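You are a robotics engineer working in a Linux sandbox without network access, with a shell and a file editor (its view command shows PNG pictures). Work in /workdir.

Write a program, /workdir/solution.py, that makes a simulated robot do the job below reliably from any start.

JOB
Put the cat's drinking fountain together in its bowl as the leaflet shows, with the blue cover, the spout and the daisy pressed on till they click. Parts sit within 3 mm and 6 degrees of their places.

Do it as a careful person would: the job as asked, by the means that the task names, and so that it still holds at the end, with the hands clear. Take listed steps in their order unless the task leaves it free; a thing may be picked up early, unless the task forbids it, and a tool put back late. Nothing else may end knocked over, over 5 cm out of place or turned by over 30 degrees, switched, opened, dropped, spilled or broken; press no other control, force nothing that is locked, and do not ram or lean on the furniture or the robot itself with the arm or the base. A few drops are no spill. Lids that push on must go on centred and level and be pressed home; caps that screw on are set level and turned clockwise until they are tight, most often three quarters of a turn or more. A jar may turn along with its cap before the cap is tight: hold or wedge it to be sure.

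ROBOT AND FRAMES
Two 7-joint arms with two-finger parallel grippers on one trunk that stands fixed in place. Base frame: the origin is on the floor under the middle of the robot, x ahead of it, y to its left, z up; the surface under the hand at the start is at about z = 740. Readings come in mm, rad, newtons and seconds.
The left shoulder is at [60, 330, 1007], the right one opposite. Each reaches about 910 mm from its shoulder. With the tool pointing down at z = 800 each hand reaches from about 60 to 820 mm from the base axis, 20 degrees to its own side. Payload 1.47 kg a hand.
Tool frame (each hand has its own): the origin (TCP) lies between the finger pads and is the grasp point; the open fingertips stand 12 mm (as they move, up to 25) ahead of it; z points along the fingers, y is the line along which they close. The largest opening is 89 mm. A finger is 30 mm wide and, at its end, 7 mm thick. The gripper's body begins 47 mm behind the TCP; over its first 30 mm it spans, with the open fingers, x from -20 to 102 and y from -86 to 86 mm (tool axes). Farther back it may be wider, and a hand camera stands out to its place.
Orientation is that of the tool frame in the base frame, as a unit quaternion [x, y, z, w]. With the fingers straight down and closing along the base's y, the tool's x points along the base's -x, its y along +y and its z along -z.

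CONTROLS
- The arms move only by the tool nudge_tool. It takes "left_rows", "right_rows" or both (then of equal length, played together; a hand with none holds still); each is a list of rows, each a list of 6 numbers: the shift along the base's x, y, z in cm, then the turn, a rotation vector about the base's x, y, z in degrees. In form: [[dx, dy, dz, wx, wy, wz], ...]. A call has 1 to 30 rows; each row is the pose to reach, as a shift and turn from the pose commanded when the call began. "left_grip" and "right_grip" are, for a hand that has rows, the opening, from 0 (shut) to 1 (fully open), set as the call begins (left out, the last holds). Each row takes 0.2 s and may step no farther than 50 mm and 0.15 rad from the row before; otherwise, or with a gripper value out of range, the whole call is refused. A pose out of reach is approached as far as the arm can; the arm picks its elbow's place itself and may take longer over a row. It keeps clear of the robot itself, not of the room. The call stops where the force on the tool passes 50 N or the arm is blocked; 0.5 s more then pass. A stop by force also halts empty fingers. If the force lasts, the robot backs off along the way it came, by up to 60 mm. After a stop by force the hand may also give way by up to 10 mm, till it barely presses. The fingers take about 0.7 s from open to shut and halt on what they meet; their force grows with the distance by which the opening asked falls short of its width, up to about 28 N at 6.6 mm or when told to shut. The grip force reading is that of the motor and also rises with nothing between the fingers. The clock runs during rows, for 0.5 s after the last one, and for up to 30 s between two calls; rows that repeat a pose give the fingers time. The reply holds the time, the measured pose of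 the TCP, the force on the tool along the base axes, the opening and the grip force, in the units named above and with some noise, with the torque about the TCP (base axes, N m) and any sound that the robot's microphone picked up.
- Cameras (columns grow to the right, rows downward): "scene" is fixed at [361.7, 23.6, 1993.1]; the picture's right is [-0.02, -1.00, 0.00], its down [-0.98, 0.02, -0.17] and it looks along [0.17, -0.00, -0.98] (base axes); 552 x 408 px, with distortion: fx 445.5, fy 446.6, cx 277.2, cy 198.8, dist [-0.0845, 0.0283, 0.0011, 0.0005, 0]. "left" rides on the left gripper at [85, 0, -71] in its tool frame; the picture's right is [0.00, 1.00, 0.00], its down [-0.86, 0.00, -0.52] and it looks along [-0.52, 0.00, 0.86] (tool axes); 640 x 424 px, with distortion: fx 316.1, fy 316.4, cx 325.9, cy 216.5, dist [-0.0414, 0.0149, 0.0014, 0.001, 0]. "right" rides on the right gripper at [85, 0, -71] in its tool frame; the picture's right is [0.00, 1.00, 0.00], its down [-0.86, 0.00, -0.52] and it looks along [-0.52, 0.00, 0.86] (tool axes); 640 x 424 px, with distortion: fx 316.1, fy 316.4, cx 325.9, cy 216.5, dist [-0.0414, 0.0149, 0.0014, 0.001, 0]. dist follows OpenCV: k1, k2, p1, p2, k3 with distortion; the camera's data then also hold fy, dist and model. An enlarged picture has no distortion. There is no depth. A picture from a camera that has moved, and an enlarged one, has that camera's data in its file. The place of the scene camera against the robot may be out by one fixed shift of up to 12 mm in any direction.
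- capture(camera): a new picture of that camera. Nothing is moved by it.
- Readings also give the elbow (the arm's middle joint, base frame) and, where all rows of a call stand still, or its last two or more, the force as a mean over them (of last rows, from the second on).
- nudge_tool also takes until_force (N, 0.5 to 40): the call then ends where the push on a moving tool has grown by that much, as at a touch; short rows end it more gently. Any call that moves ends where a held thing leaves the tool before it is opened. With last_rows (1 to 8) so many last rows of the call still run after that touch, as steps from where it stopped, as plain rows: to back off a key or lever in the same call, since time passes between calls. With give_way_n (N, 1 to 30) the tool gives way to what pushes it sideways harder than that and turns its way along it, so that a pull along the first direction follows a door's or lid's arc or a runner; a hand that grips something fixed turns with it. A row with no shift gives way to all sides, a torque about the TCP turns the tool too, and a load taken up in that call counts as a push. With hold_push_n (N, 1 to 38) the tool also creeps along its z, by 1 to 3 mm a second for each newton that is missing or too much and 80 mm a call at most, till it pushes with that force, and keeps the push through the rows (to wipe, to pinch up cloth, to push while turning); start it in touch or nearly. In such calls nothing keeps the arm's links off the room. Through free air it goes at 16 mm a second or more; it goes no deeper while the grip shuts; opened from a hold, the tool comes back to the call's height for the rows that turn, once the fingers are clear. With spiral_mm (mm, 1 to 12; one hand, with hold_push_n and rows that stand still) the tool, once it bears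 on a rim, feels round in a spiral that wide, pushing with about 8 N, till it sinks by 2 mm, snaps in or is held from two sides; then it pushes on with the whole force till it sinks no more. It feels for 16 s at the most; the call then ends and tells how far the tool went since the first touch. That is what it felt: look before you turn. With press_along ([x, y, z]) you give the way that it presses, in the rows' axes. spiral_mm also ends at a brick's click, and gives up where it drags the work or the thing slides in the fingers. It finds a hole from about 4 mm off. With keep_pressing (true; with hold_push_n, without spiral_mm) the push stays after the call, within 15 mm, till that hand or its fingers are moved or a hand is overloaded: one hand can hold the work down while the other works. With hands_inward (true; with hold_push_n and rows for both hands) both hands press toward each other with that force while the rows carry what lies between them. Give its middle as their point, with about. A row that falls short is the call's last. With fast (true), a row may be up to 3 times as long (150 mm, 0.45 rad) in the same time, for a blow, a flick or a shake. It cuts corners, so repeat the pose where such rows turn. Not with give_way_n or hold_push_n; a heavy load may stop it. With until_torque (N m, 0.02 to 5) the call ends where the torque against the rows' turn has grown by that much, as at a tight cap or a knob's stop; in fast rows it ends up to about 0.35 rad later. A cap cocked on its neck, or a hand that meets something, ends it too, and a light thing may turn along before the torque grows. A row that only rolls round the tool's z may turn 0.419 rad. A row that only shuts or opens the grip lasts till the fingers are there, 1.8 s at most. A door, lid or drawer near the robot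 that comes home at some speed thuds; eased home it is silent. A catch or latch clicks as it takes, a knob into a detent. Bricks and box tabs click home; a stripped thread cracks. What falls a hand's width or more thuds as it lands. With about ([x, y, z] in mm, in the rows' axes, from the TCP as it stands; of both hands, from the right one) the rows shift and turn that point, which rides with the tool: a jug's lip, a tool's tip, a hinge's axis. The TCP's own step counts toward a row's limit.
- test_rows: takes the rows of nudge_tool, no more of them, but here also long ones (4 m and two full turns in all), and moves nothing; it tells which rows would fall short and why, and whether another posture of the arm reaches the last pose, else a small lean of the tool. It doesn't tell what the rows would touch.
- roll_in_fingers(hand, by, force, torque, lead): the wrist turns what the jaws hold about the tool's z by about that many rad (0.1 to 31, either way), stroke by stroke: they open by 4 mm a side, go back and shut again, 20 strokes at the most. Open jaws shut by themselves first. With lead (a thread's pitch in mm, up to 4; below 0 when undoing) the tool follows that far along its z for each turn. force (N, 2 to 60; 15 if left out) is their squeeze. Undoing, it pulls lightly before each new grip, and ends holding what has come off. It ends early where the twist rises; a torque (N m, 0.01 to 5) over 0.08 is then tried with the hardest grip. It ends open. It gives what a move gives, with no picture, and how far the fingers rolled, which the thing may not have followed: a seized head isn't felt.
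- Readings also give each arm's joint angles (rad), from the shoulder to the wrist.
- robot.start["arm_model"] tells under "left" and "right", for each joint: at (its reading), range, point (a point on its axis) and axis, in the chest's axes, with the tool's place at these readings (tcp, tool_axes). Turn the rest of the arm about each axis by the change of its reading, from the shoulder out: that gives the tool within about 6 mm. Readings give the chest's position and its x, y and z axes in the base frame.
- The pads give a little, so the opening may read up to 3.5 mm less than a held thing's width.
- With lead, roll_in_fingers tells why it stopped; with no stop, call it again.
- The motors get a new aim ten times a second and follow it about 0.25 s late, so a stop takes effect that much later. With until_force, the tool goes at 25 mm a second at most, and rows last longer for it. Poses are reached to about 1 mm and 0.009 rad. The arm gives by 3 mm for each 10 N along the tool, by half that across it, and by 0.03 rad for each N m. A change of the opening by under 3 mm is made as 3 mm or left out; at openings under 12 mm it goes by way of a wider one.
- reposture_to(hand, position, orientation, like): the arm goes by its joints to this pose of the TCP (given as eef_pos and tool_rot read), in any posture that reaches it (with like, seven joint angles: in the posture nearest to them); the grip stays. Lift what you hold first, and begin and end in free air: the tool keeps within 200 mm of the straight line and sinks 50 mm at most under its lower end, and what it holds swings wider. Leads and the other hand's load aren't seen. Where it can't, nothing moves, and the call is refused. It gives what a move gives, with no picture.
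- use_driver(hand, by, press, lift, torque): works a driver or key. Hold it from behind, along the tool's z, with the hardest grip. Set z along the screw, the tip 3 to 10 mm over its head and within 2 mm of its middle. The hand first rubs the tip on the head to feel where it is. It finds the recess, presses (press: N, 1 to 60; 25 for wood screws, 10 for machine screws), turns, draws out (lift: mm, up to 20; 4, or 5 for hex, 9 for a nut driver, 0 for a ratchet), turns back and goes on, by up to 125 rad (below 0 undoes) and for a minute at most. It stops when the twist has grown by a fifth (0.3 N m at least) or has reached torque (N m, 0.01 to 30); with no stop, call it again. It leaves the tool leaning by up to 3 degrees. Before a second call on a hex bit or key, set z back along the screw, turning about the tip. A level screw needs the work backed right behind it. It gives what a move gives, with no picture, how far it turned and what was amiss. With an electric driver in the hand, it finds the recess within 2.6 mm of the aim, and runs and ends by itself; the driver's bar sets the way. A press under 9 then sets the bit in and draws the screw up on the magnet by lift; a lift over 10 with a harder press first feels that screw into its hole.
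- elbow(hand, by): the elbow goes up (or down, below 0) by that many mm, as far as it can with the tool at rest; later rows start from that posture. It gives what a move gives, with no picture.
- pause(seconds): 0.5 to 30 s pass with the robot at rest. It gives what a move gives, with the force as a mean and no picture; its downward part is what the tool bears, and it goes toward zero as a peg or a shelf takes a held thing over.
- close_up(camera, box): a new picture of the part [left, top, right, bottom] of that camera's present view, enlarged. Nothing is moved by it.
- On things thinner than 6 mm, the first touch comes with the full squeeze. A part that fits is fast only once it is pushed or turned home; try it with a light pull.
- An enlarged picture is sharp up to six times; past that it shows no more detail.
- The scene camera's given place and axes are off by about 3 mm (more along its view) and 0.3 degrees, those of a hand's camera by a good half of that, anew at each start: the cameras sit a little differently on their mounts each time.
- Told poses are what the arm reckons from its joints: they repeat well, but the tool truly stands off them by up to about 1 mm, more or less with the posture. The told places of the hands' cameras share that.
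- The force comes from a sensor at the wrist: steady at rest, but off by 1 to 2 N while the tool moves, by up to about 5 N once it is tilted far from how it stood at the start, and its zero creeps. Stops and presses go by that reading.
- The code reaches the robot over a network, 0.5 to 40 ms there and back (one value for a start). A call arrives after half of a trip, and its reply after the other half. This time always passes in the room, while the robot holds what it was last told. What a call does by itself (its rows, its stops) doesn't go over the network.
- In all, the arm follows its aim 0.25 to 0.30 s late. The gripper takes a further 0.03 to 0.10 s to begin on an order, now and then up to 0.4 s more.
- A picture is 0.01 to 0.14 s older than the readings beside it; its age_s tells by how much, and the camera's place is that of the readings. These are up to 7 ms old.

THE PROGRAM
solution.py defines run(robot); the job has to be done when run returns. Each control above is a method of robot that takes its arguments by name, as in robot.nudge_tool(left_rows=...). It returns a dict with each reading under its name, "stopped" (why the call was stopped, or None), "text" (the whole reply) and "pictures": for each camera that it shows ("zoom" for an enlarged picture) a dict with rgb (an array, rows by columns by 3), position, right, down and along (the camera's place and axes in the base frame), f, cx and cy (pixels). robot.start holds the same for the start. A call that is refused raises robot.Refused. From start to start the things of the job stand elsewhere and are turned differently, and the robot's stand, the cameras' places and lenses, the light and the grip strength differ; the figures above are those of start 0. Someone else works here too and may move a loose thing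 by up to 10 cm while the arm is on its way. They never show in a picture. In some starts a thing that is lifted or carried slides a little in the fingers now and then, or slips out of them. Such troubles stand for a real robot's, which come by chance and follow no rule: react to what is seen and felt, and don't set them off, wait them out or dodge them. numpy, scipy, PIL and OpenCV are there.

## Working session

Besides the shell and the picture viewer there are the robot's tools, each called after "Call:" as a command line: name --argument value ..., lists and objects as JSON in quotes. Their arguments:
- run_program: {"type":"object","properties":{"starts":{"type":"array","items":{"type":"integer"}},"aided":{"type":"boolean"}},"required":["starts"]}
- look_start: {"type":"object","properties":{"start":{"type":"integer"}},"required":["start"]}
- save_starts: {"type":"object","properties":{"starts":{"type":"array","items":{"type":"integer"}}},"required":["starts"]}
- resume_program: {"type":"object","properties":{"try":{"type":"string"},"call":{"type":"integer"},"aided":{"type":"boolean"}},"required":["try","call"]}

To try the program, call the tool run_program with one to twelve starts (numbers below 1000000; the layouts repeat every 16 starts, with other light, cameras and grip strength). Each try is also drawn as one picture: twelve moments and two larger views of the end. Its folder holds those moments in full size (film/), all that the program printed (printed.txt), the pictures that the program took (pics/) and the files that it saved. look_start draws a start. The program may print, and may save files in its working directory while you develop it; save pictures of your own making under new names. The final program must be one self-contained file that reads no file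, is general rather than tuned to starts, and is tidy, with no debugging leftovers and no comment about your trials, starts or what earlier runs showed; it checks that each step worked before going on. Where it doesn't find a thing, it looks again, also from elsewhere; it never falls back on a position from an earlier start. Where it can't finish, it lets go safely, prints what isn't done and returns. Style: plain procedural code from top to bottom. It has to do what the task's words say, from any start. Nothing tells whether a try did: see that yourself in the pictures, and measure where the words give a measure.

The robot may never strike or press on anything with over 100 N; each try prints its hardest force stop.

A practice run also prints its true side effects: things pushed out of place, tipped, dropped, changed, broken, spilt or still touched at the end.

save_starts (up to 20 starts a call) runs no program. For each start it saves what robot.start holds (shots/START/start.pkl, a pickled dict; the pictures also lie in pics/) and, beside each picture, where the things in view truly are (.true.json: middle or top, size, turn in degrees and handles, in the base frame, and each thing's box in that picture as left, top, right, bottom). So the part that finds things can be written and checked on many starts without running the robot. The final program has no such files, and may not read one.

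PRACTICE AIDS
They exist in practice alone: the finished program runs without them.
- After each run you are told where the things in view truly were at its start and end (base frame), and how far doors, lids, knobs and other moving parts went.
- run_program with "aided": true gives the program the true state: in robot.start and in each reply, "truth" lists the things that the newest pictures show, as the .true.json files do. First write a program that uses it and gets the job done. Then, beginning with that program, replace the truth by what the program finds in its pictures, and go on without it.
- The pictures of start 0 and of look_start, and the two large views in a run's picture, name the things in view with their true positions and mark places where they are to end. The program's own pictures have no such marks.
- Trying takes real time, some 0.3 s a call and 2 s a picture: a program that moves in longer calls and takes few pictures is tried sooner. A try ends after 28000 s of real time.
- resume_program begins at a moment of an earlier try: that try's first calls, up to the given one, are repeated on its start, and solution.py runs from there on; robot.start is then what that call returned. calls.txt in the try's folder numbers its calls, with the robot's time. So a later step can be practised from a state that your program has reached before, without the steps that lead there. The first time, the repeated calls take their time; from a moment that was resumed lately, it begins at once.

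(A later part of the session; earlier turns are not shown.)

```bash
cd /workdir; cat src/a_geometry.py src/b_models.py
```

```text
"""Put the cat's drinking fountain together in its bowl, as the leaflet shows.

The scene camera finds the parts. A hand camera then measures each part on the
table, in the fingers and in its place by fitting a model of it to the edges in
the picture. Lengths are in mm and angles in degrees; a pose is a 4 x 4 matrix.
"""
import functools
import re
from types import SimpleNamespace

import cv2
import numpy as np
from scipy.spatial.transform import Rotation

X, Y, Z = np.eye(3)


# ---------------------------------------------------------------- poses

def frame(position=(0, 0, 0), turn=(0, 0, 0)):
    """The pose with this position and this rotation vector."""
    pose = np.eye(4)
    pose[:3, :3] = Rotation.from_rotvec(np.radians(turn)).as_matrix()
    pose[:3, 3] = position
    return pose


def inverse(pose):
    return np.linalg.inv(pose)


def apply(pose, points):
    return np.asarray(points, float) @ pose[:3, :3].T + pose[:3, 3]


def shifted(pose, shift):
    return frame(shift) @ pose


def turned(pose, turn, about=None):
    """The pose turned by a rotation vector about a point, by default its origin."""
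    about = pose[:3, 3] if about is None else about
    return frame(about, turn) @ frame(-about) @ pose


def turn_between(first, second):
    return np.degrees(Rotation.from_matrix(second[:3, :3] @ first[:3, :3].T).as_rotvec())


def length(vectors):
    return np.linalg.norm(vectors, axis=-1)


def unit(vectors):
    return vectors / np.maximum(length(vectors), 1e-9)[..., None]


def heading(angle):
    return np.array([np.cos(np.radians(angle)), np.sin(np.radians(angle)), 0.0])


def bearing(vector):
    return np.degrees(np.arctan2(vector[1], vector[0]))


def wrap(angle, period=360):
    return (angle + period / 2) % period - period / 2


def upright_turn(axis):
    """The least rotation vector that brings the vertical onto this axis."""
    across = np.cross(Z, axis)
    return unit(across) * np.degrees(np.arctan2(length(across), axis[2]))


def lean(pose):
    """How far the pose's z axis is from pointing up."""
    return np.degrees(np.arccos(np.clip(pose[2, 2], -1, 1)))


def grid(first, second, reach, step):
    """Shifts along two axes, up to reach either way."""
    count = int(round(reach / step))
    a, b = np.mgrid[-count:count + 1, -count:count + 1].reshape(2, -1) * float(step)
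    return a[:, None] * first + b[:, None] * second


# ---------------------------------------------------------------- shapes
# A solid is a box cut to a ring round the z axis, [x0, x1, y0, y1, z0, z1, r0, r1],
# turned by a yaw and with a colour. An edge point is [place, direction, radius]:
# with a radius it is the middle of a rounded edge, which is seen by its outline.

WOOD, DARK, LIGHT, BLUE, YELLOW = range(5)
FAR = 1e4


def tube(colour, r0, r1, z0, z1, x0=-FAR, y0=-FAR, yaw=0):
    return [max(x0, -r1), r1, max(y0, -r1), r1, z0, z1, r0, r1, yaw, colour]


def box(colour, x0, x1, y0, y1, z0, z1, yaw=0):
    return [x0, x1, y0, y1, z0, z1, 0, FAR, yaw, colour]


def edge(points, directions, radius):
    points, directions = np.broadcast_arrays(points, directions)
    return np.vstack([np.c_[points, directions, np.full(len(points), r)]
                      for r in {radius, -radius}])


def line(start, end, radius=0, step=1.0):
    start, end = np.array(start, float), np.array(end, float)
    count = max(2, int(length(end - start) / step))
    share = (np.arange(count)[:, None] + 0.5) / count
    return edge(start + share * (end - start), unit(end - start), radius)


def circle(r, z, radius=0, arc=(0, 360), x=0, stretch=1):
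    count = max(4, int((arc[1] - arc[0]) * np.sqrt(r + radius) / 18))
    angle = np.radians(arc[0] + (arc[1] - arc[0]) * (np.arange(count) + 0.5) / count)
    cos, sin, zero = np.cos(angle), np.sin(angle), np.zeros(count)
    return edge(np.c_[x + stretch * r * cos, r * sin, zero + z],
                unit(np.c_[-stretch * sin, cos, zero]), radius)


def wall(r, z0, z1):
    return line((0, 0, z0), (0, 0, z1), r)


def copies(edges, count, first=0):
    """The edges repeated evenly round the z axis."""
    edges = np.vstack(edges)
    turns = [frame(turn=Z * (first + 360 * k / count)) for k in range(count)]
    return np.vstack([np.c_[apply(t, edges[:, :3]), apply(t, edges[:, 3:6]), edges[:, 6]]
                      for t in turns])


def mirrored(edges):
    """The edges and their mirror image in the x-z plane."""
    edges = np.vstack(edges)
    return np.vstack([edges, edges * [1, -1, 1, 1, -1, 1, 1]])


def shape(solids, edges, **facts):
    """A model, with the middle, the radius and the height of its edges."""
    edges = np.vstack(edges)
    middle = (edges[:, :3].min(0) + edges[:, :3].max(0)) / 2
    return dict(solids=np.array(solids, float), edges=edges, middle=middle,
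                radius=np.max(length(edges[:, :2] - middle[:2]) + edges[:, 6]),
                height=edges[:, 2].max(), **facts)


def in_solids(solids, points):
    """The coordinates of points in each solid's own frame, as solids by points."""
    cos, sin = np.cos(np.radians(solids[:, 8:9])), np.sin(np.radians(solids[:, 8:9]))
    x, y, z = points.T
    return x * cos + y * sin, y * cos - x * sin, z + 0 * cos


def clearance(model, pose, points):
    """How far each point is from the model; below zero inside it."""
    solids = model["solids"]
    x, y, z = in_solids(solids, apply(inverse(pose), points))
    x0, x1, y0, y1, z0, z1, r0, r1 = solids[:, :8].T[:, :, None]
    r = np.hypot(x, y)
    hole = np.where(r0 > 0, r0 - r, -FAR)
    return np.max([x0 - x, x - x1, y0 - y, y - y1, z0 - z, z - z1, r - r1, hole], 0).min(0)


def first_hits(model, pose, eye, points, grow=0.0):
    """For each solid and point, the share of the way from the eye where the solid is met."""
    solids, back = model["solids"], inverse(pose)
    origin = in_solids(solids, apply(back, [eye]))
    way = [p - o + 1e-7 for p, o in zip(in_solids(solids, apply(back, points)), origin)]
    enter, leave = 0.0, np.inf
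    for k in range(3):
        a = (solids[:, 2 * k, None] - grow - origin[k]) / way[k]
        b = (solids[:, 2 * k + 1, None] + grow - origin[k]) / way[k]
        enter, leave = np.maximum(enter, np.minimum(a, b)), np.minimum(leave, np.maximum(a, b))
    square = way[0] ** 2 + way[1] ** 2
    nearest = -(origin[0] * way[0] + origin[1] * way[1]) / square
    miss = (origin[0] + nearest * way[0]) ** 2 + (origin[1] + nearest * way[1]) ** 2
    bore = np.where(solids[:, 6:7] > 0, np.maximum(solids[:, 6:7] - grow, 0), 0)
    outer = np.sqrt(np.maximum((solids[:, 7:8] + grow) ** 2 - miss, 0) / square)
    inner = np.sqrt(np.maximum(bore ** 2 - miss, 0) / square)
    enter, leave = np.maximum(enter, nearest - outer), np.minimum(leave, nearest + outer)
    enter = np.where(np.abs(enter - nearest) < inner, nearest + inner, enter)
    return np.where(enter < leave, enter, np.inf)


def unhidden(eye, points, things, grow):
    """Which points the eye sees past all things, each a model and its pose."""
    free = np.ones(len(points), bool)
    for model, pose in things:
        free &= first_hits(model, pose, eye, points, grow).min(0) >= 1
    return free


# ---------------------------------------------------------------- the gripper

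DOWN = frame(turn=180 * Y)
FULLY_OPEN = 88.8


def tip(gap):
    """How far the fingertips stand ahead of the TCP at this opening."""
    return np.sqrt(55.2 ** 2 - (gap - 18.2) ** 2 / 4) - 29.9


def pair(x, y0, y1, z0, z1):
    return [box(DARK, -x, x, y0, y1, z0, z1), box(DARK, -x, x, -y1, -y0, z0, z1)]


def fingers(gap):
    """Both fingers with their links, in the tool frame."""
    y, z = 0.506 * gap, tip(gap)
    solids = (pair(13, y, y + 7, z - 41, z) + pair(16, y, y + 7, z - 41, z - 2)
              + pair(8, y, y + 14, z - 41, z - 11) + pair(17, y, y + 26, z - 60, z - 36))
    return shape(solids, [mirrored([
        line((12.8, y + 2.5, z - 3.2), (12.8, y + 6.3, z - 3.2), 3.2, 0.3),
        line((16, y + 7.05, z - 3), (16, y + 7.05, z - 19), 0, 0.7),
        line((7.8, y + 14.15, z - 13), (7.8, y + 14.15, z - 23), 0, 0.7),
        line((7.8, y + 10, z - 11.1), (7.8, y + 13, z - 11.1), 0, 0.3),
        line((-11, y, z - 0.9), (11, y, z - 0.9)),
        line((-14.85, y, z - 5), (-14.85, y, z - 30)),
        line((14.85, y, z - 5), (14.85, y, z - 30))])])


@functools.cache
def hand_points(gap):
    """Points on the skin of the whole gripper, its camera included."""
    knuckle = 54 + 0.37 * gap
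    solids = [*fingers(gap)["solids"], *pair(17, knuckle - 22, knuckle, -70, -36),
              box(DARK, -30, 30, -52, 52, -80, -47), box(DARK, -40, 40, -52, 52, -190, -80),
              box(DARK, -57, -32, -17, 17, -119, -83), box(DARK, 74, 106, -14, 14, -98, -66),
              box(DARK, 40, 86, -10, 10, -125, -92)]
    points = []
    for solid in solids:
        ends = np.reshape(solid[:6], (3, 2))
        step = 7 if ends[2, 1] > -30 else 13
        axes = [np.linspace(low, high, int((high - low) / step) + 2) for low, high in ends]
        block = np.stack(np.meshgrid(*axes), -1).reshape(-1, 3)
        points.append(block[np.isclose(block[:, :, None], ends).any((1, 2))])
    return np.vstack(points)


# ---------------------------------------------------------------- the parts
# Each stands on the origin of its frame and looks the same again after a turn by its
# period. Seat is its height over the table when it is in place, entry how far over the
# seat it first meets the other parts, and slack how far over the seat it may be let go.
# Tipped lists its other ways of resting: the lean, the spin and the origin's height.

def grip(point, yaw, width, depth, ask=0, spare=8, roll=0, cost=0):
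    """A hold on this point, that deep in the fingers, which close along y turned by yaw."""
    return dict(pose=frame(point, yaw * Z) @ frame(turn=roll * X) @ DOWN,
                width=width, depth=depth, ask=ask, open=round(width + 2 * spare), cost=cost)


BOWL = shape(
    [tube(BLUE, 87.2, 91.8, 60, 89), tube(BLUE, 76, 90, 0, 60), tube(BLUE, 0, 80, 0, 8),
     *[box(BLUE, 26.2, 28.9, -23.9, 23.9, 8, 15.4, yaw) for yaw in (0, 180)]],
    [circle(89.5, 88.1, 2.4),
     copies([line((26.2, -21, 15.5), (26.2, 21, 15.5), 0, 2),
             line((28.9, -24, 15.5), (28.9, 24, 15.5), 0, 2),
             mirrored([line((12.2, 21.15, 15.5), (26, 21.15, 15.5)),
                       line((12.2, 23.9, 15.5), (29, 23.9, 15.5)),
                       line((12.2, 21.15, 15.5), (12.2, 23.9, 15.5))])], 2)],
    period=180)

MOTOR = shape(
    [box(DARK, -24.6, 24.6, -17.3, 17.3, 2, 28.5), box(DARK, -22.3, 22.3, -19.6, 19.6, 2, 28.5),
     box(DARK, -22.3, 22.3, -17.3, 17.3, 0, 29.8), tube(DARK, 15.65, 17.6, 29, 33)],
    [copies([*[line((-22, 17.2, z), (22, 17.2, z), 2.65, 2) for z in (3, 27.5)],
             *[line((22.25, -17, z), (22.25, 17, z), 2.65, 2) for z in (3, 27.5)],
             *[line((22.25, y, 3), (22.25, y, 27), 2.65, 2) for y in (-17.2, 17.2)]], 2),
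     circle(17.6, 33), circle(15.65, 33), circle(15.65, 30.1), circle(6.2, 30.1)],
    period=180, seat=8, entry=8, slack=3, on=["bowl"],
    tipped=[(90, 0, 24.9), (90, 90, 19.9), (180, 0, 33)],
    grips=[grip((0, 0, 22), 90, 50, 9), grip((0, 0, 22), 0, 40, 9, cost=1)])

ROTOR = shape(
    [tube(DARK, 0, 5.45, 0, 16), tube(LIGHT, 0, 2.7, 16, 26),
     *[box(LIGHT, -10, 10, -1, 1, 16, 23.9, yaw) for yaw in (0, 60, 120)]],
    [wall(5.45, 1, 15), circle(5.45, 0.1),
     copies([mirrored([line((3.5, 1, 23.9), (9.5, 1, 23.9), 0, 0.8),
                       line((10, 1, 17), (10, 1, 23.4), 0, 1.2)]),
             line((10, -0.5, 23.9), (10, 0.5, 23.9))], 6)],
    period=60, seat=22, entry=19, slack=6, drop=4, on=["motor"], tight=True,
    tipped=[(77, 30, 5.3), (162, 30, 25.6)],
    grips=[grip((0, 0, 21.5), 0, 18.3, 4.5), grip((0, 0, 20), 90, 20, 4.5, cost=4)])

COVER = shape(
    [tube(BLUE, 0, 15, 0, 13.5), tube(BLUE, 0, 13.5, 0, 15), tube(BLUE, 0, 5, 15, 26),
     tube(BLUE, 0, 4, 15, 27)],
    [circle(15, 0), wall(15, 1, 13), circle(15, 13.5), circle(5.1, 15.1), wall(5, 16, 25),
     circle(5, 26), circle(4, 27), circle(2.95, 27)],
    period=0, seat=38, entry=10, slack=2.4, on=["motor"], press=(15, 14), tight=True,
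    tipped=[(90, 0, 15), (129, 0, 20.1)],
    grips=[grip((0, 0, 10.5), 0, 29.6, 4.5)])

FOAM = shape(
    [tube(DARK, 18.6, 29, 2, 16), tube(DARK, 18.6, 27, 0, 17.9)],
    [circle(27.1, 2, 1.95), wall(29.05, 3, 15), circle(27.1, 16, 1.95), circle(18.6, 17.9),
     circle(18.6, 0)],
    period=0, seat=38, entry=15, slack=2, on=["motor", "cover"], soft=True,
    tipped=[(90, 0, 29)],
    grips=[grip((0, 0, 11), 0, 58, 6, ask=53)])

SPOUT = shape(
    [tube(LIGHT, 0, 9.55, 0, 5), tube(LIGHT, 0, 8.05, 0, 67.8), tube(LIGHT, 0, 6, 60, 76.8),
     tube(LIGHT, 0, 5, 60, 77.8)],
    [circle(9.55, 0), wall(9.55, 1, 5), line((0, 0, 10), (0, 0, 66), 8.05, 1.5), circle(8.05, 67.8),
     wall(6, 69, 76), circle(5.05, 77.8), circle(3.9, 77.8)],
    period=0, seat=53, entry=12, slack=4, on=["cover"], press=(78, 0), tight=True,
    tipped=[(91.4, 0, 9.6)],
    grips=[grip((0, 0, 56), 0, 16.1, 9)])

TRAY = shape(
    [tube(LIGHT, 83, 85.6, 0, 26), tube(LIGHT, 10, 83, 0, 3), tube(LIGHT, 10, 13, 0, 11.8),
     *[box(LIGHT, -1.5, 1.5, 12, 83, 0, 16.6, yaw) for yaw in (0, 180)]],
    [circle(85.7, 26), circle(83, 26), circle(85.4, 0), circle(13.05, 11.8), circle(10, 11.8),
     copies([line((x, 15, 16.6), (x, 80, 16.6)) for x in (-1.5, 1.5)], 2),
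     copies([line((30, y, 3.2), (66, y, 3.2), 0, 12) for y in (-0.7, 0.7)], 24, 7.5)],
    period=180, seat=60, entry=71, slack=2.5, on=["spout", "bowl"],
    grips=[grip((0, 33, 12), 90, 2.8, 6, spare=6)]
    + [grip(84.3 * heading(yaw) + 19 * Z, yaw + side, 2.6, 8, spare=6, cost=3)
       for yaw in range(-60, 61, 30) for side in (-90, 90)])

FILTER = shape(
    [tube(LIGHT, 15.6, 81.1, 0, 9.2, 3.2), box(BLUE, 25, 60, -2, 2, 9, 23.3),
     tube(DARK, 23, 74.4, 9, 10.7, 10, 8.9), tube(DARK, 23, 74.4, 9, 10.7, 8.9, 10, -90)],
    [mirrored([circle(81.15, 9.2, 0, (0, 86)), circle(81.15, 0, 0, (0, 86)),
               *[line((3.2, 18, z), (3.2, 78, z), 0, 3) for z in (0, 9.2)],
               circle(15.6, 9.2, 0, (0, 70)), circle(74.45, 10.7, 0, (10, 78)),
               line((9.95, 24, 10.7), (9.95, 68, 10.7), 0, 2),
               line((24, 8.9, 10.7), (68, 8.9, 10.7), 0, 2),
               line((27, 2.05, 23.2), (58, 2.05, 23.2), 0, 2)])],
    period=360, seat=63, entry=23, slack=4, on=["tray"],
    grips=[grip((42, 0, 18.5), yaw, 4.4, 6, spare=6, cost=yaw / 100) for yaw in (0, 180)])

DISH = shape(
    [tube(LIGHT, 9, 90, 0, 2.5), tube(LIGHT, 9, 11.9, 0, 5.7), tube(LIGHT, 90.5, 92, 2, 8),
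     tube(LIGHT, 93.5, 95, 8, 13), tube(LIGHT, 94.7, 96.2, 13, 15.8)],
    [circle(96.2, 15.85), circle(88.3, 2.5), circle(11.9, 5.7), circle(9, 5.7)],
    period=0, seat=90, entry=41, slack=4, on=["spout"],
    grips=[grip((92.8, 0, 10), 90 * side, 4, 6, spare=4.5, roll=22 * side) for side in (-1, 1)])

DAISY = shape(
    [tube(DARK, 0, 10, 0, 13), tube(LIGHT, 10, 16, 13, 17.3), tube(LIGHT, 16, 24, 17, 21.5),
     *[box(LIGHT, 20, 27.5, -6, 6, 20, 21.8, yaw) for yaw in range(30, 360, 60)],
     tube(YELLOW, 0, 9.6, 13, 22), tube(YELLOW, 0, 7.5, 13, 25.8)],
    [copies([circle(9.6, 22, 0, (-85, 85), 21.8, 0.77)], 6, 30), circle(10.1, 17.4),
     circle(3, 21, 6.8), circle(10, 0)],
    period=60, seat=121, entry=10, slack=4, on=["spout"], press=(27.5, 0), tight=True, soft=True,
    tipped=[(47.5, 0, 7.4), (80, 0, 23.7), (166, 0, 27.7)],
    grips=[grip((0, 0, 20.5), yaw, 55, 5, ask=47, cost=0.5 * (yaw == 0)) for yaw in (0, 30)])

MODELS = {"bowl": BOWL, "motor": MOTOR, "rotor": ROTOR, "cover": COVER, "foam ring": FOAM,
          "spout": SPOUT, "tray": TRAY, "first filter": FILTER, "second filter": FILTER,
          "dish": DISH, "daisy": DAISY}
TABLE = 740.0


def rests(model):
    """The poses in which the part can rest on the table, upright first."""
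    return [frame((TABLE + height) * Z, angle * Y) @ frame(turn=spin * Z)
            for angle, spin, height in [(0, 0, 0)] + model.get("tipped", [])]
```

```bash
cd /workdir; cat src/c_vision.py src/d_spot.py
```

```text
# ---------------------------------------------------------------- measuring in pictures

def camera_pose(data):
    pose = frame(data["position"])
    pose[:3, :3] = Rotation.from_matrix(
        np.array([data["right"], data["down"], data["along"]]).T).as_matrix()
    return pose


def contrast(slope, level):
    """Edge strength from 0 to 1, for a slope in grey values per pixel at this brightness."""
    square = (slope / (0.9 + 0.012 * level)) ** 2
    return square / (square + 1)


def as_picture(data, pose):
    """A picture from this pose. Its field holds each edge as a vector at twice its angle."""
    rgb = np.float32(data["rgb"])
    smooth = cv2.GaussianBlur(rgb, (0, 0), 1.5)
    dx, dy = (cv2.Sobel(smooth, -1, 1 - k, k, scale=0.125) for k in (0, 1))
    double = np.dstack([(dx * dx - dy * dy).mean(2), (2 * dx * dy).mean(2)])
    field = unit(double) * contrast(np.sqrt(length(double)), smooth.mean(2))[..., None]
    return dict(rgb=rgb, smooth=cv2.GaussianBlur(rgb, (0, 0), 1.0), field=np.float32(field),
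                pose=pose, f=data["f"], middle=np.array([data["cx"], data["cy"]]))


def project(picture, points):
    seen = (points - picture["pose"][:3, 3]) @ picture["pose"][:3, :3]
    return seen[..., :2] / np.maximum(seen[..., 2:], 1) * picture["f"] + picture["middle"]


def pixels_per_mm(picture, point):
    return picture["f"] / max((point - picture["pose"][:3, 3]) @ picture["pose"][:3, 2], 30)


def within(picture, pixels, border=0):
    size = np.array(picture["rgb"].shape[1::-1])
    return np.all((pixels >= border) & (pixels <= size - 1 - border), -1)


def sample(image, pixels):
    """The image's values at pixels given as rows by columns by two."""
    return cv2.remap(image, np.float32(pixels), None, cv2.INTER_LINEAR,
                     borderMode=cv2.BORDER_REPLICATE)


def outline(picture, model, pose, others=()):
    """The points of the model's edges that the camera sees, and the way across each."""
    eye, edges = picture["pose"][:3, 3], model["edges"]
    points, along, radius = apply(pose, edges[:, :3]), edges[:, 3:6] @ pose[:3, :3].T, edges[:, 6:]
    side = np.cross(along, eye - points)
    share = np.clip(radius / np.maximum(length(side), 1e-6)[:, None], -1, 1)
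    side = unit(side)
    points = points + radius * (side * np.sqrt(1 - share ** 2) + np.cross(side, along) * share)
    pixels = project(picture, points)
    ahead = project(picture, points + along) - pixels
    keep = (within(picture, pixels, 4) & (np.abs(share[:, 0]) < 1)
            & (length(ahead) > 0.3 * pixels_per_mm(picture, pose[:3, 3]))
            & unhidden(eye, points, [(model, pose)], -0.2) & unhidden(eye, points, others, 1.2))
    return points[keep], unit(ahead[keep])[:, ::-1] * [1, -1]


def search_edges(picture, model, poses, shifts, step, others=()):
    """Of these poses, each with all shifts, the one whose edges agree best with the picture."""
    blur = max(0.7, 0.5 * step * pixels_per_mm(picture, poses[0][:3, 3]))
    field = cv2.GaussianBlur(picture["field"], (0, 0), blur) * max(1, 0.5 * blur)
    best, most = poses[0], 0
    for pose in poses:
        points, across = outline(picture, model, pose, others)
        if len(points) >= 15:
            some = np.linspace(0, len(points) - 1, min(len(points), 300)).astype(int)
            a, b = across[some].T
            pixels = project(picture, points[some] + shifts[:, None])
            agree = (sample(field, pixels) * np.c_[a * a - b * b, 2 * a * b]).sum(-1)
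            scores = (np.minimum(agree, 1) * within(picture, pixels)).mean(1)
            if scores.max() > most:
                best, most = shifted(pose, shifts[scores.argmax()]), scores.max()
    return best


def nearest_edges(picture, pixels, across, reach):
    """How many pixels across from each of these an edge lies, and how clear it is."""
    steps = np.arange(-int(reach) - 3, int(reach) + 4)
    rays = pixels[:, None] + steps[:, None] * across[:, None]
    along = across[:, None, ::-1] * [1, -1]
    profile = np.mean([sample(picture["smooth"], rays + k * along) for k in (-2, 0, 2)], 0)
    slope = length(profile[:, 2:] - profile[:, :-2]) / (2 * np.sqrt(3))
    before, here, after = slope[:, :-2], slope[:, 1:-1], slope[:, 2:]
    clear = contrast(here, profile[:, 2:-2].mean(2)) * (here >= before) * (here > after)
    best = (clear * here ** 0.3 * np.exp(-(steps[2:-2] / reach) ** 2)).argmax(1)
    pick = np.arange(len(best)), best
    between = (after - before)[pick] / np.maximum(2 * (2 * here - before - after)[pick], 1e-6)
    return steps[2:-2][best] + np.clip(between, -0.5, 0.5), clear[pick]


def fit(picture, model, pose, doubt, others=(), expected=None, axes=np.eye(3), pivot=None,
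        reach=1.5):
    """Move the pose till the model's edges lie on the picture's.

    Doubt tells how far it may be from the expected pose, along these axes and about them
    at the pivot. Returns the pose and the share of the visible edges that were found.
    """
    expected = pose if expected is None else expected
    pivot = model["middle"] if pivot is None else pivot
    stiffness, share = np.diag(1 / np.square(doubt)), 0.0
    for narrowing in (1, 0.7, 0.5, 0.35, 0.25, 0.25):
        points, across = outline(picture, model, pose, others)
        if len(points) < 15:
            return pose, 0.0
        scale, about = pixels_per_mm(picture, points.mean(0)), apply(pose, pivot)
        window = max(2.5, reach * narrowing * scale)
        pixels = project(picture, points)
        offsets, clear = nearest_edges(picture, pixels, across, window)
        moves = [a + 0 * points for a in axes.T]
        moves += [np.cross(np.radians(a), points - about) for a in axes.T]
        effect = np.array([((project(picture, points + m / 10) - pixels) * across).sum(1) * 10
                           for m in moves]).T
        strayed = np.r_[(about - apply(expected, pivot)) @ axes, turn_between(expected, pose) @ axes]
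        noise, change = 0.3 + 0.08 * scale, np.zeros(6)
        for softness in (1, 0.6, 0.4, 0.3):
            misfit = (offsets - effect @ change) / max(noise, softness * window)
            weight = clear / (1 + misfit ** 2) ** 2 * min(1, 40 / len(points)) / noise ** 2
            change = np.linalg.solve(effect.T * weight @ effect + stiffness,
                                     effect.T * weight @ offsets - stiffness @ strayed)
        pose = shifted(turned(pose, axes @ change[3:], about), axes @ change[:3])
        share = np.mean((clear > 0.5) & (np.abs(offsets - effect @ change) < 0.8 + 0.2 * scale))
    return pose, share


def turns_of(model, pose, step, span=180):
    """The pose turned about the vertical in steps, as far as that makes a difference."""
    period = model["period"] if abs(pose[2, 2]) > 0.99 else 360
    count = int(min(span, period / 2) / step)
    middle = apply(pose, model["middle"])
    return [turned(pose, k * step * Z, middle) for k in sorted(range(-count, count + 1), key=abs)]


def locate(picture, model, pose, others, reach, span=0, tilt=0.1):
    """Find a resting thing up to reach from this pose, and turned by up to span."""
    while reach > 1:
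        step = max(0.5, reach / 8)
        turn = min(10, 80 * step / model["radius"])
        pose = search_edges(picture, model, turns_of(model, pose, turn, span),
                            grid(X, Y, reach, step), step, others)
        reach, span = 1.5 * step, min(span, turn)
    yaw = 3 if model["period"] or lean(pose) > 10 else 0.01
    return fit(picture, model, pose, [2, 2, 0.3 + 0.3 * tilt, tilt, tilt, yaw], others, reach=1)


# ---------------------------------------------------------------- finding things by colour

def plan_view(pictures):
    """Pictures from one place, joined to a view straight down on the table at 1 px a mm."""
    eye = pictures[0]["pose"][:3, 3]
    x, y = np.mgrid[1020:270:-1, 680:-680:-1]
    rgb, seen = np.zeros(x.shape + (3,), np.float32), np.zeros(x.shape, bool)
    for picture in pictures:
        pixels = project(picture, np.dstack([x, y, 0 * x + TABLE]))
        inside = within(picture, pixels)
        rgb[inside], seen = sample(picture["rgb"], pixels)[inside], seen | inside
    data = dict(rgb=rgb, f=eye[2] - TABLE, cx=680 - eye[1], cy=1020 - eye[0])
    return dict(as_picture(data, frame(eye, 180 * unit(X - Y))), seen=seen)


def ramp(value, low, high):
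    return np.clip((value - low) / (high - low), 0, 1)


def colour_shares(view):
    """For each colour, how much each pixel looks like it, judged against the wood."""
    logs = np.log(cv2.GaussianBlur(view["rgb"], (0, 0), 0.7) + 6)
    tints = np.dstack([logs[..., 2] - logs[..., 0], logs[..., 1]])
    usual = np.median(tints[view["seen"]], 0)
    plain = np.float32(view["seen"] & np.all(np.abs(tints - usual) < [0.15, 0.4], -1))[..., None]
    sums = cv2.blur(np.float32(np.dstack([(tints - usual) * plain, plain])), (121, 121))
    blueness, light = np.moveaxis(tints - usual - sums[..., :2] / (sums[..., 2:] + 0.02), -1, 0)
    blue = ramp(blueness, 0.55, 0.75)
    yellow = ramp(blueness, -0.25, -0.5)
    dark = ramp(light, -0.45, -0.7) * (1 - blue)
    pale = ramp(blueness, 0.08, 0.2) * (1 - blue - dark)
    wood = np.clip(1 - blue - yellow - dark - pale, 0, 1)
    shares = np.float32([wood, dark, pale, blue, yellow])
    shares[1:] = 0.75 * shares[1:] + 0.25 * (1 - wood)
    shares *= view["seen"]
    shares[WOOD] += ~view["seen"]
    return shares


def footprint(view, model, pose, step, border):
    """Points that the camera would see of the thing and of the table round it, with colours."""
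    eye, reach = view["pose"][:3, 3], np.hypot(model["radius"], model["height"] / 2) + border
    rays = apply(pose, model["middle"]) + grid(X, Y, reach, step) - eye
    rays *= (TABLE - eye[2]) / rays[:, 2:]
    hits = first_hits(model, pose, eye, eye + rays)
    way, side = hits.min(0), int(round(np.sqrt(len(rays))))
    apart = cv2.distanceTransform(np.uint8(way > 1.1).reshape(side, side), cv2.DIST_L2, 3).ravel()
    keep = (way <= 1.1) | ((apart * step > 0.3 * border) & (apart * step <= border))
    colours = np.where(way <= 1.1, model["solids"][hits.argmin(0), 9], WOOD)
    return (eye + rays * np.minimum(way, 1)[:, None])[keep], colours[keep].astype(int)


def colour_match(view, shares, model, pose, shifts):
    """How well the thing's colours agree with the view at each shift, from 0 to 1."""
    size = max(model["radius"], 0.3 * model["height"])
    points, colours = footprint(view, model, pose, 0.7 + size / 18, 5 + size / 12)
    logs = []
    for colour in np.unique(colours):
        some = points[colours == colour]
        if len(some) >= 0.02 * len(points):
            some = some[np.random.default_rng(0).permutation(len(some))[:100]]
            pixels = project(view, some + shifts[:, None])
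            logs.append(np.log(sample(shares[colour], pixels).mean(1) + 0.01))
    return np.exp(np.mean(logs, 0))


def match_at(view, shares, model, rests, spot):
    """How well a thing, resting in one of these ways, explains a patch seen at this spot."""
    eye, step = view["pose"][:3, 3], 1 + model["radius"] / 25
    shifts, score, best = grid(X, Y, 5 * step, step), 0.0, None
    round_look = model is BOWL or model is TRAY
    for rest in rests:
        middle = apply(rest, model["middle"])
        place = eye + (spot - eye) * (eye[2] - middle[2]) / (eye[2] - spot[2])
        for pose in turns_of(model, shifted(rest, place - middle), 360 if round_look else 15):
            scores = colour_match(view, shares, model, pose, shifts)
            if scores.max() > score:
                score, best = scores.max(), shifted(pose, shifts[scores.argmax()])
    if score < 0.55:
        return 0.0, best
    best = search_edges(view, model, turns_of(model, best, 12), grid(X, Y, 6 + 2.5 * step, 2), 2)
    best = search_edges(view, model, turns_of(model, best, 4), grid(X, Y, 3, 1), 1)
    best, share = fit(view, model, best, [3, 3, 0.1, 0.1, 0.1, 10], reach=3)
    return score * (0.5 + share), best


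def patches(shares, least):
    """The spots on the table where something that wide, or wider, covers the wood."""
    depth = cv2.distanceTransform(np.uint8(shares[WOOD] < 0.5), cv2.DIST_L2, 3)
    _, _, sizes, middles = cv2.connectedComponentsWithStats(np.uint8(depth > least / 2))
    return [np.array([1020 - row, 680 - column, TABLE])
            for size, (column, row) in zip(sizes[1:, 4], middles[1:]) if size > 20]


def blank_out(shares, mask):
    shares[:, cv2.dilate(np.uint8(mask), np.ones((7, 7))) > 0] = np.float32([[0.8]] + [[0.1]] * 4)


def covered_by(view, model, pose):
    points, _ = footprint(view, model, pose, 1.5, 0)
    hull = cv2.convexHull(np.int32(project(view, points)))
    return cv2.fillConvexPoly(np.zeros(view["seen"].shape, np.uint8), hull, 1)


def share_out(view, shares, rests, least):
    """Give each patch to the thing that explains it best. Rests tells how each may lie."""
    found, matches = {}, {}
    while len(found) < len(rests):
        keys = [(name, *np.round(spot)) for name in rests if name not in found
                for spot in patches(shares, least)]
        for name, *spot in set(keys) - set(matches):
            matches[name, *spot] = match_at(view, shares, MODELS[name], rests[name], np.array(spot))
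        key = max(keys, key=lambda key: matches[key][0], default=None)
        if key is None or matches[key][0] < 0.45:
            break
        found[key[0]] = matches[key][1]
        blank_out(shares, covered_by(view, MODELS[key[0]], found[key[0]]))
    return found


def spot_things(view, rests, known):
    """Find these things in a plan view, apart from the known ones; also the room's wide areas."""
    shares = colour_shares(view)
    for model, pose in known:
        blank_out(shares, covered_by(view, model, pose))
    found = share_out(view, shares, {n: r for n, r in rests.items() if MODELS[n]["radius"] > 50}, 50)
    other = np.pad((shares[WOOD] < 0.5) | ~view["seen"], 1, constant_values=True)
    other[:, :50] = other[:, -50:] = True
    labels = cv2.connectedComponents(np.uint8(other))[1]
    room = labels[1:-1, 1:-1] == labels[0, 0]
    blank_out(shares, room)
    found |= share_out(view, shares, {n: r for n, r in rests.items() if MODELS[n]["radius"] < 50}, 4)
    return found, room & view["seen"]
```

```bash
cd /workdir; cat src/e_motion.py src/f_plan.py
```

```text
# ---------------------------------------------------------------- moving
# The job holds the robot, its last reading, the sounds heard, the poses of the things,
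# the names of those that are in place, the hand at work and what that hand holds.
# A step that goes wrong raises RuntimeError.

SIDE = {"left": 1, "right": -1}


def shoulder(hand):
    return np.array([60.0, 330 * SIDE[hand], 1007])


def upright_tool(position, camera):
    """The tool pointing down, with its camera toward this bearing."""
    return frame(position, (camera + 180) * Z) @ DOWN


def tilt_of(tool):
    return upright_turn(-tool[:3, 2])


def camera_bearing(tool):
    return bearing(turned(tool, -tilt_of(tool))[:3, 0])


def wrist(hand, tool):
    """How far the wrist is turned from the middle of its range."""
    return wrap(camera_bearing(tool) - bearing(tool[:3, 3] - shoulder(hand)))


def stretch(hand, tool):
    """How far the wrist is from the shoulder; 649 with the arm straight."""
    arm = apply(tool, -247 * Z) - shoulder(hand)
    along = arm @ tool[:3, 2]
    return np.hypot(along, length(arm - along * tool[:3, 2]) - 76)


def raised(hand, tool, rise):
    """The pose raised, and drawn in as far as it takes to keep it in reach."""
    high = shifted(tool, rise * Z)
    excess = max(0, stretch(hand, high) - max(636, min(644, stretch(hand, tool))))
    return shifted(high, excess * unit((shoulder(hand) - tool[:3, 3]) * [1, 1, 0]))


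def read(job, name, hand=None):
    return np.array(job.reading[f"{hand or job.hand}_{name}"], float)


def tool_pose(job, hand=None):
    pose = frame(read(job, "eef_pos", hand))
    pose[:3, :3] = Rotation.from_quat(read(job, "tool_rot", hand)).as_matrix()
    return pose


def listen(job, reply):
    """Count the parts that click home, less those that pop off again."""
    sounds = " ".join(re.findall(r"heard.*", reply["text"]))
    job.clicks += len(re.findall(r"snap|click", sounds)) - sounds.count("pop")
    return reply


def note(job, reply):
    """Keep a reply; tells whether its call ran to the end."""
    job.reading = listen(job, reply)
    if job.held and "left the tool" in (reply["stopped"] or ""):
        lose(job)
    return not reply["stopped"]


def miss(job, name, how):
    """Give up a thing's pose, and keep it only as a place to search round."""
    job.last_seen[name] = apply(job.poses.pop(name), MODELS[name]["middle"])
    raise RuntimeError(f"the {name} {how}")


def lose(job):
    held, job.held = job.held, None
    job.poses[held.name] = tool_pose(job) @ held.pose
    miss(job, held.name, "slipped out of the fingers")


def send(job, rows, gap=None, **guards):
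    """Play rows of shifts in mm and turns in degrees."""
    guards[job.hand + "_rows"] = (np.array(rows) / [10, 10, 10, 1, 1, 1]).tolist()
    if gap is not None:
        guards[job.hand + "_grip"] = float(min(1, gap / FULLY_OPEN))
    return note(job, job.robot.nudge_tool(**guards))


def set_gap(job, gap):
    send(job, np.zeros((4, 6)), gap)


def follow(job, poses, gap=None, **guards):
    start, poses = tool_pose(job), poses + poses[-1:] * 2
    for first in range(0, len(poses), 30):
        some = poses[first:first + 30]
        rows = [[*(pose - start)[:3, 3], *turn_between(start, pose)] for pose in some]
        if not send(job, rows, None if first else gap, **guards):
            return False
        start = some[-1]
    return True


def path(hand, start, end, step, ease=False):
    """Poses on a straight line, turning the way that keeps the wrist in its range."""
    shift, lean_by = (end - start)[:3, 3], tilt_of(end) - tilt_of(start)
    swing = wrap(bearing(end[:3, 3] - shoulder(hand)) - bearing(start[:3, 3] - shoulder(hand)))
    turn = wrist(hand, end) - wrist(hand, start) + swing
    count = max(length(shift) / step, np.hypot(turn, length(lean_by)) / 7.5)
    shares = np.linspace(0, 1, int(count * (1.6 if ease else 1)) + 2)[1:]
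    return [turned(upright_tool(start[:3, 3] + s * shift, camera_bearing(start) + s * turn),
                   tilt_of(start) + s * lean_by)
            for s in (np.sin(shares * np.pi / 2) ** 2 if ease else shares)]


def glide(job, tool, step=10, gap=None, **guards):
    return follow(job, path(job.hand, tool_pose(job), tool, step), gap, **guards)


def settle(job, tool, within=0.5):
    """Correct the last fraction of a millimetre, in free air."""
    for _ in range(3):
        now = tool_pose(job)
        if length((tool - now)[:2, 3]) < within and length(turn_between(now, tool)) < within:
            return
        glide(job, tool, 4)
    if length((tool - tool_pose(job))[:3, 3]) > 2:
        raise RuntimeError("the arm falls short of its aim")


def approach(job, tool):
    """Go to a pose near other things, ready to stop at a touch."""
    if not any(glide(job, tool, 5, until_force=5) for _ in range(2)):
        raise RuntimeError("the hand met something on its way")
    settle(job, tool, 1.5)


def overhead(job, tool):
    """The pose raised till the hand, with what it holds, clears all things."""
    points, held = hand_points(40), job.held
    if held:
        points = np.vstack([points, apply(held.pose, held.model["edges"][:, :3])])
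    top = max([TABLE + 90] + [apply(pose, MODELS[name]["edges"][:, :3])[:, 2].max()
                              for name, pose in job.poses.items()
                              if not (held and name == held.name)])
    return raised(job.hand, tool, max(0, top + 18 - apply(tool, points)[:, 2].min()))


def travel(job, tool, gap=None):
    """Rise clear of all things and go to over this pose."""
    now = tool_pose(job)
    high, end = overhead(job, now), overhead(job, tool)
    step = 28 if job.held else 45
    rise = path(job.hand, now, high, step / 2, True) if high[2, 3] > now[2, 3] + 1 else []
    if rise and not follow(job, rise):
        raise RuntimeError("the hand was stopped as it rose")
    if not follow(job, path(job.hand, tool_pose(job), end, step, True), gap):
        raise RuntimeError("the hand was stopped on its way")


def rest_pose(hand):
    return upright_tool([200, 490 * SIDE[hand], 1000], 49 * SIDE[hand])


def park(job):
    if job.hand:
        travel(job, rest_pose(job.hand))
    job.hand = None


def use(job, hand):
    """Work with this hand, with the other one out of the way."""
    if hand != job.hand:
        park(job)
    job.hand = hand


def reposture(job, tool, like):
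    note(job, job.robot.reposture_to(
        hand=job.hand, position=tool[:3, 3].tolist(), like=like,
        orientation=Rotation.from_matrix(tool[:3, :3]).as_quat().tolist()))


# ---------------------------------------------------------------- looking

def enlarged(job, camera, pose, points):
    """The data of a picture that just holds these points, for a camera at this pose."""
    lens = job.lenses[camera]
    size = np.array(lens["rgb"].shape[1::-1])
    pixels = project(dict(pose=pose, f=lens["f"], middle=[lens["cx"], lens["cy"]]), points)
    low, high = np.clip([pixels.min(0) - 6, pixels.max(0) + 6], 0, size)
    span = size * np.clip(np.max((high - low) / size), 1 / 6, 1)
    corner = np.clip((low + high - span) / 2, 0, size - span)
    corners = [int(value) for value in (*corner, *(corner + span))]
    return listen(job, job.robot.close_up(camera=camera, box=corners))["pictures"]["zoom"]


def look(job, model, pose, margin):
    """A picture of a thing from the working hand. It also tells the tool's pose."""
    note(job, job.robot.pause(seconds=0.5))
    camera = tool_pose(job) @ job.mounts[job.hand]
    points = apply(pose, model["edges"][:, :3]) + grid(X, Y, 1, 1)[:, None] * margin
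    data = enlarged(job, job.hand, camera, points.reshape(-1, 3))
    return dict(as_picture(data, camera), tool=tool_pose(job))


def in_the_way(job, picture, name):
    """All that may hide this thing in a picture from the working hand."""
    held = job.held and job.held.name
    things = [(MODELS[other], pose) for other, pose in job.poses.items()
              if other not in (name, held) and length((pose - picture["tool"])[:2, 3]) < 260]
    if held and held != name:
        things.append((job.held.model, picture["tool"] @ job.held.pose))
    return things + [(fingers(read(job, "finger_gap")), picture["tool"])]


def calibrate(job, hand):
    """Find how the camera really sits on its hand, from the fingers in its picture."""
    for camera in (-40, 20, -100):
        travel(job, upright_tool([520, 300 * SIDE[hand], 930], camera * SIDE[hand]), 36)
        model = fingers(read(job, "finger_gap"))
        picture = look(job, model, tool_pose(job), 6)
        tool = picture["tool"]
        rough = search_edges(picture, model, [tool], grid(X, Y, 8, 0.5), 0.5)
        seen, share = fit(picture, model, rough, [2, 2, 2, 0.2, 0.2, 0.2], expected=tool)
        if share > 0.7:
            job.mounts[hand] = inverse(seen) @ picture["pose"]
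            return


# ---------------------------------------------------------------- choosing how to take and put

def obstacles(job, but):
    return [(MODELS[name], pose) for name, pose in job.poses.items() if name != but] + job.room


def room_for(points, things):
    """The least distance of these points from the things, up to 12 mm."""
    least = 12.0
    for model, pose in things:
        near = points[length(points - apply(pose, model["middle"]))
                      < np.hypot(model["radius"], model["height"] / 2) + 15]
        if len(near):
            least = min(least, clearance(model, pose, near).min())
    return least


def posture_cost(hand, tool, rise=0):
    """How awkward this pose, and the way straight up from it, is for the arm."""
    tilt, turn = length(tilt_of(tool)), abs(wrist(hand, tool))
    far = max(stretch(hand, tool), stretch(hand, shifted(tool, rise * Z)))
    if tilt > 56 or turn > 135 or far > 643:
        return np.inf
    return tilt / 12 + (turn / 100) ** 2 + (max(0, far - 600) / 22) ** 2


def backed(tool, distance):
    return tool @ frame(-distance * Z)


def crowding_cost(hand, tool, gap, things, least):
    """How narrow it is for the open hand at this pose and on its way there."""
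    way = [tool, backed(tool, 15)] + [raised(hand, backed(tool, 30), up) for up in (0, 20, 45, 75)]
    way += [raised(hand, tool, up) for up in (25, 60, 100) if length(tilt_of(tool)) > 3]
    points = np.vstack([apply(pose, hand_points(gap)) for pose in way])
    room = room_for(points[points[:, 2] < TABLE + 200], things)
    low = points[:, 2].min() - TABLE
    return np.inf if room < least or low < -1.5 else (12 - room) / 6 + 2 * max(0, 1.5 - low)


def alike(model, pose):
    """The poses in which the thing looks just the same."""
    return [pose @ frame(turn=angle * Z) for angle in range(0, 360, model["period"] or 15)]


def cheapest(options, further_cost, limit=np.inf):
    """Of options, each a first cost and a pose, the best one once the further cost is added."""
    best = limit, None
    for cost, pose in sorted(options, key=lambda option: option[0]):
        if cost >= best[0]:
            break
        cost += further_cost(pose)
        if cost < best[0]:
            best = cost, pose
    return best if best[1] is not None else (np.inf, None)


def best_taking(job, hand, name, hold, gap, limit):
    """The cost and the tool's pose for taking the part where it lies, with this hold."""
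    model, pose, things = MODELS[name], job.poses[name], obstacles(job, name)
    now = tool_pose(job, hand)

    def further_cost(tool):
        eye = (backed(tool, 30) @ job.mounts[hand])[:3, 3]
        seen = unhidden(eye, apply(pose, model["edges"][::9, :3]), things, 0).mean()
        if room_for(apply(tool, hand_points(gap)), [(model, pose)]) < 0:
            return np.inf
        return crowding_cost(hand, tool, gap, things, 3) + 6 * (1 - seen)

    tools = [same @ hold for same in alike(model, pose)]
    options = [(posture_cost(hand, tool) + (hand == job.hand) * length(turn_between(now, tool))
                / 400, tool) for tool in tools]
    return cheapest(options, further_cost, limit)


def on_table(pose):
    return pose[2, 3] < TABLE + 5 or lean(pose) > 5


def best_putting(job, hand, name, hold, gap, goals, limit=np.inf):
    """The cost and the part's pose for putting it on one of the goals, with this hold."""
    model, things = MODELS[name], obstacles(job, name)

    def further_cost(goal):
        if on_table(goal):
            return crowding_cost(hand, goal @ hold, gap, things, 3)
        return crowding_cost(hand, shifted(goal @ hold, model.get("drop", 0) * Z), gap, things, 1)

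    options = [(posture_cost(hand, same @ hold, 0 if on_table(goal) else model["entry"] + 12) + cost, same)
               for cost, goal in goals for same in alike(model, goal)]
    return cheapest(options, further_cost, limit)


def holds(model, tipped):
    """The ways to hold a part, the best first: cost, grip and the tool's pose on the part."""
    tilts = range(-180, 180, 15) if tipped else range(-48, 49, 6)
    ways = [(one["cost"] + abs(aside) / 9 + (depth < one["depth"]) * 2, one,
             one["pose"] @ frame(turn=tilt * Y) @ frame([aside, 0, depth - tip(one["width"])]))
            for one in model["grips"] for tilt in sorted(tilts, key=abs) for aside in (0, 9, -9)
            for depth in {one["depth"], min(one["depth"], 4)}]
    return sorted(ways, key=lambda way: way[0])


def plan_move(job, name, goals):
    """The best hand, grip, taking pose and goal for moving a part; None if there is none."""
    best, least = None, np.inf
    for own_cost, one, hold in holds(MODELS[name], lean(job.poses[name]) > 10):
        for hand in SIDE:
            cost = own_cost + 0.3 * (hand != job.hand)
            taking, tool = best_taking(job, hand, name, hold, one["open"], least - cost)
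            if tool is not None:
                putting, goal = best_putting(job, hand, name, hold, one["open"], goals,
                                             least - cost - taking)
                if goal is not None:
                    least = cost + taking + putting
                    best = SimpleNamespace(hand=hand, grip=one, tool=tool, goal=goal)
    return best


def seats(job, name):
    """Where the part belongs, as goals of no cost."""
    model = MODELS[name]
    place = np.mean([job.poses[other][:3, 3] for other in model["on"]], 0)
    place[2] = job.poses["bowl"][2, 3] + model["seat"]
    if model is not FILTER:
        return [(0, frame(place, bearing(job.poses["bowl"][:, 0]) * Z))]
    taken = [job.poses[other][:3, 0] for other in job.placed if MODELS[other] is FILTER]
    halves = [frame(place, (bearing(job.poses["tray"][:, 0]) + turn) * Z) for turn in (0, 180)]
    return [(0, half) for half in halves if all(half[:3, 0] @ way < 0 for way in taken)]


def free_places(job, name, near, ways):
    """Goals on the table, in easy reach and with room all round, the nearest first."""
    model, places = MODELS[name], grid(X, Y, 480, 30) + [540, 0, TABLE]
    reach = np.min([length((places - shoulder(hand))[:, :2]) for hand in SIDE], 0)
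    room = np.min([length((places - apply(pose, other["middle"]))[:, :2]) - other["radius"]
                   for other, pose in obstacles(job, name)], 0) - model["radius"]
    cost = length((places - near)[:, :2]) / 200 + np.maximum(0, 70 - room) / 10
    cost[(room < 20) | (reach > 620) | (np.abs(places[:, 0] - 540) > 150)
         | (np.abs(places[:, 1]) > 530 - model["radius"])] = np.inf
    return [(cost[k], shifted(pose, (places[k] - apply(pose, model["middle"])) * [1, 1, 0]))
            for k in np.argsort(cost)[:4] if np.isfinite(cost[k])
            for rest in ways for pose in turns_of(dict(model, period=360), rest, 45)[:8]]
```

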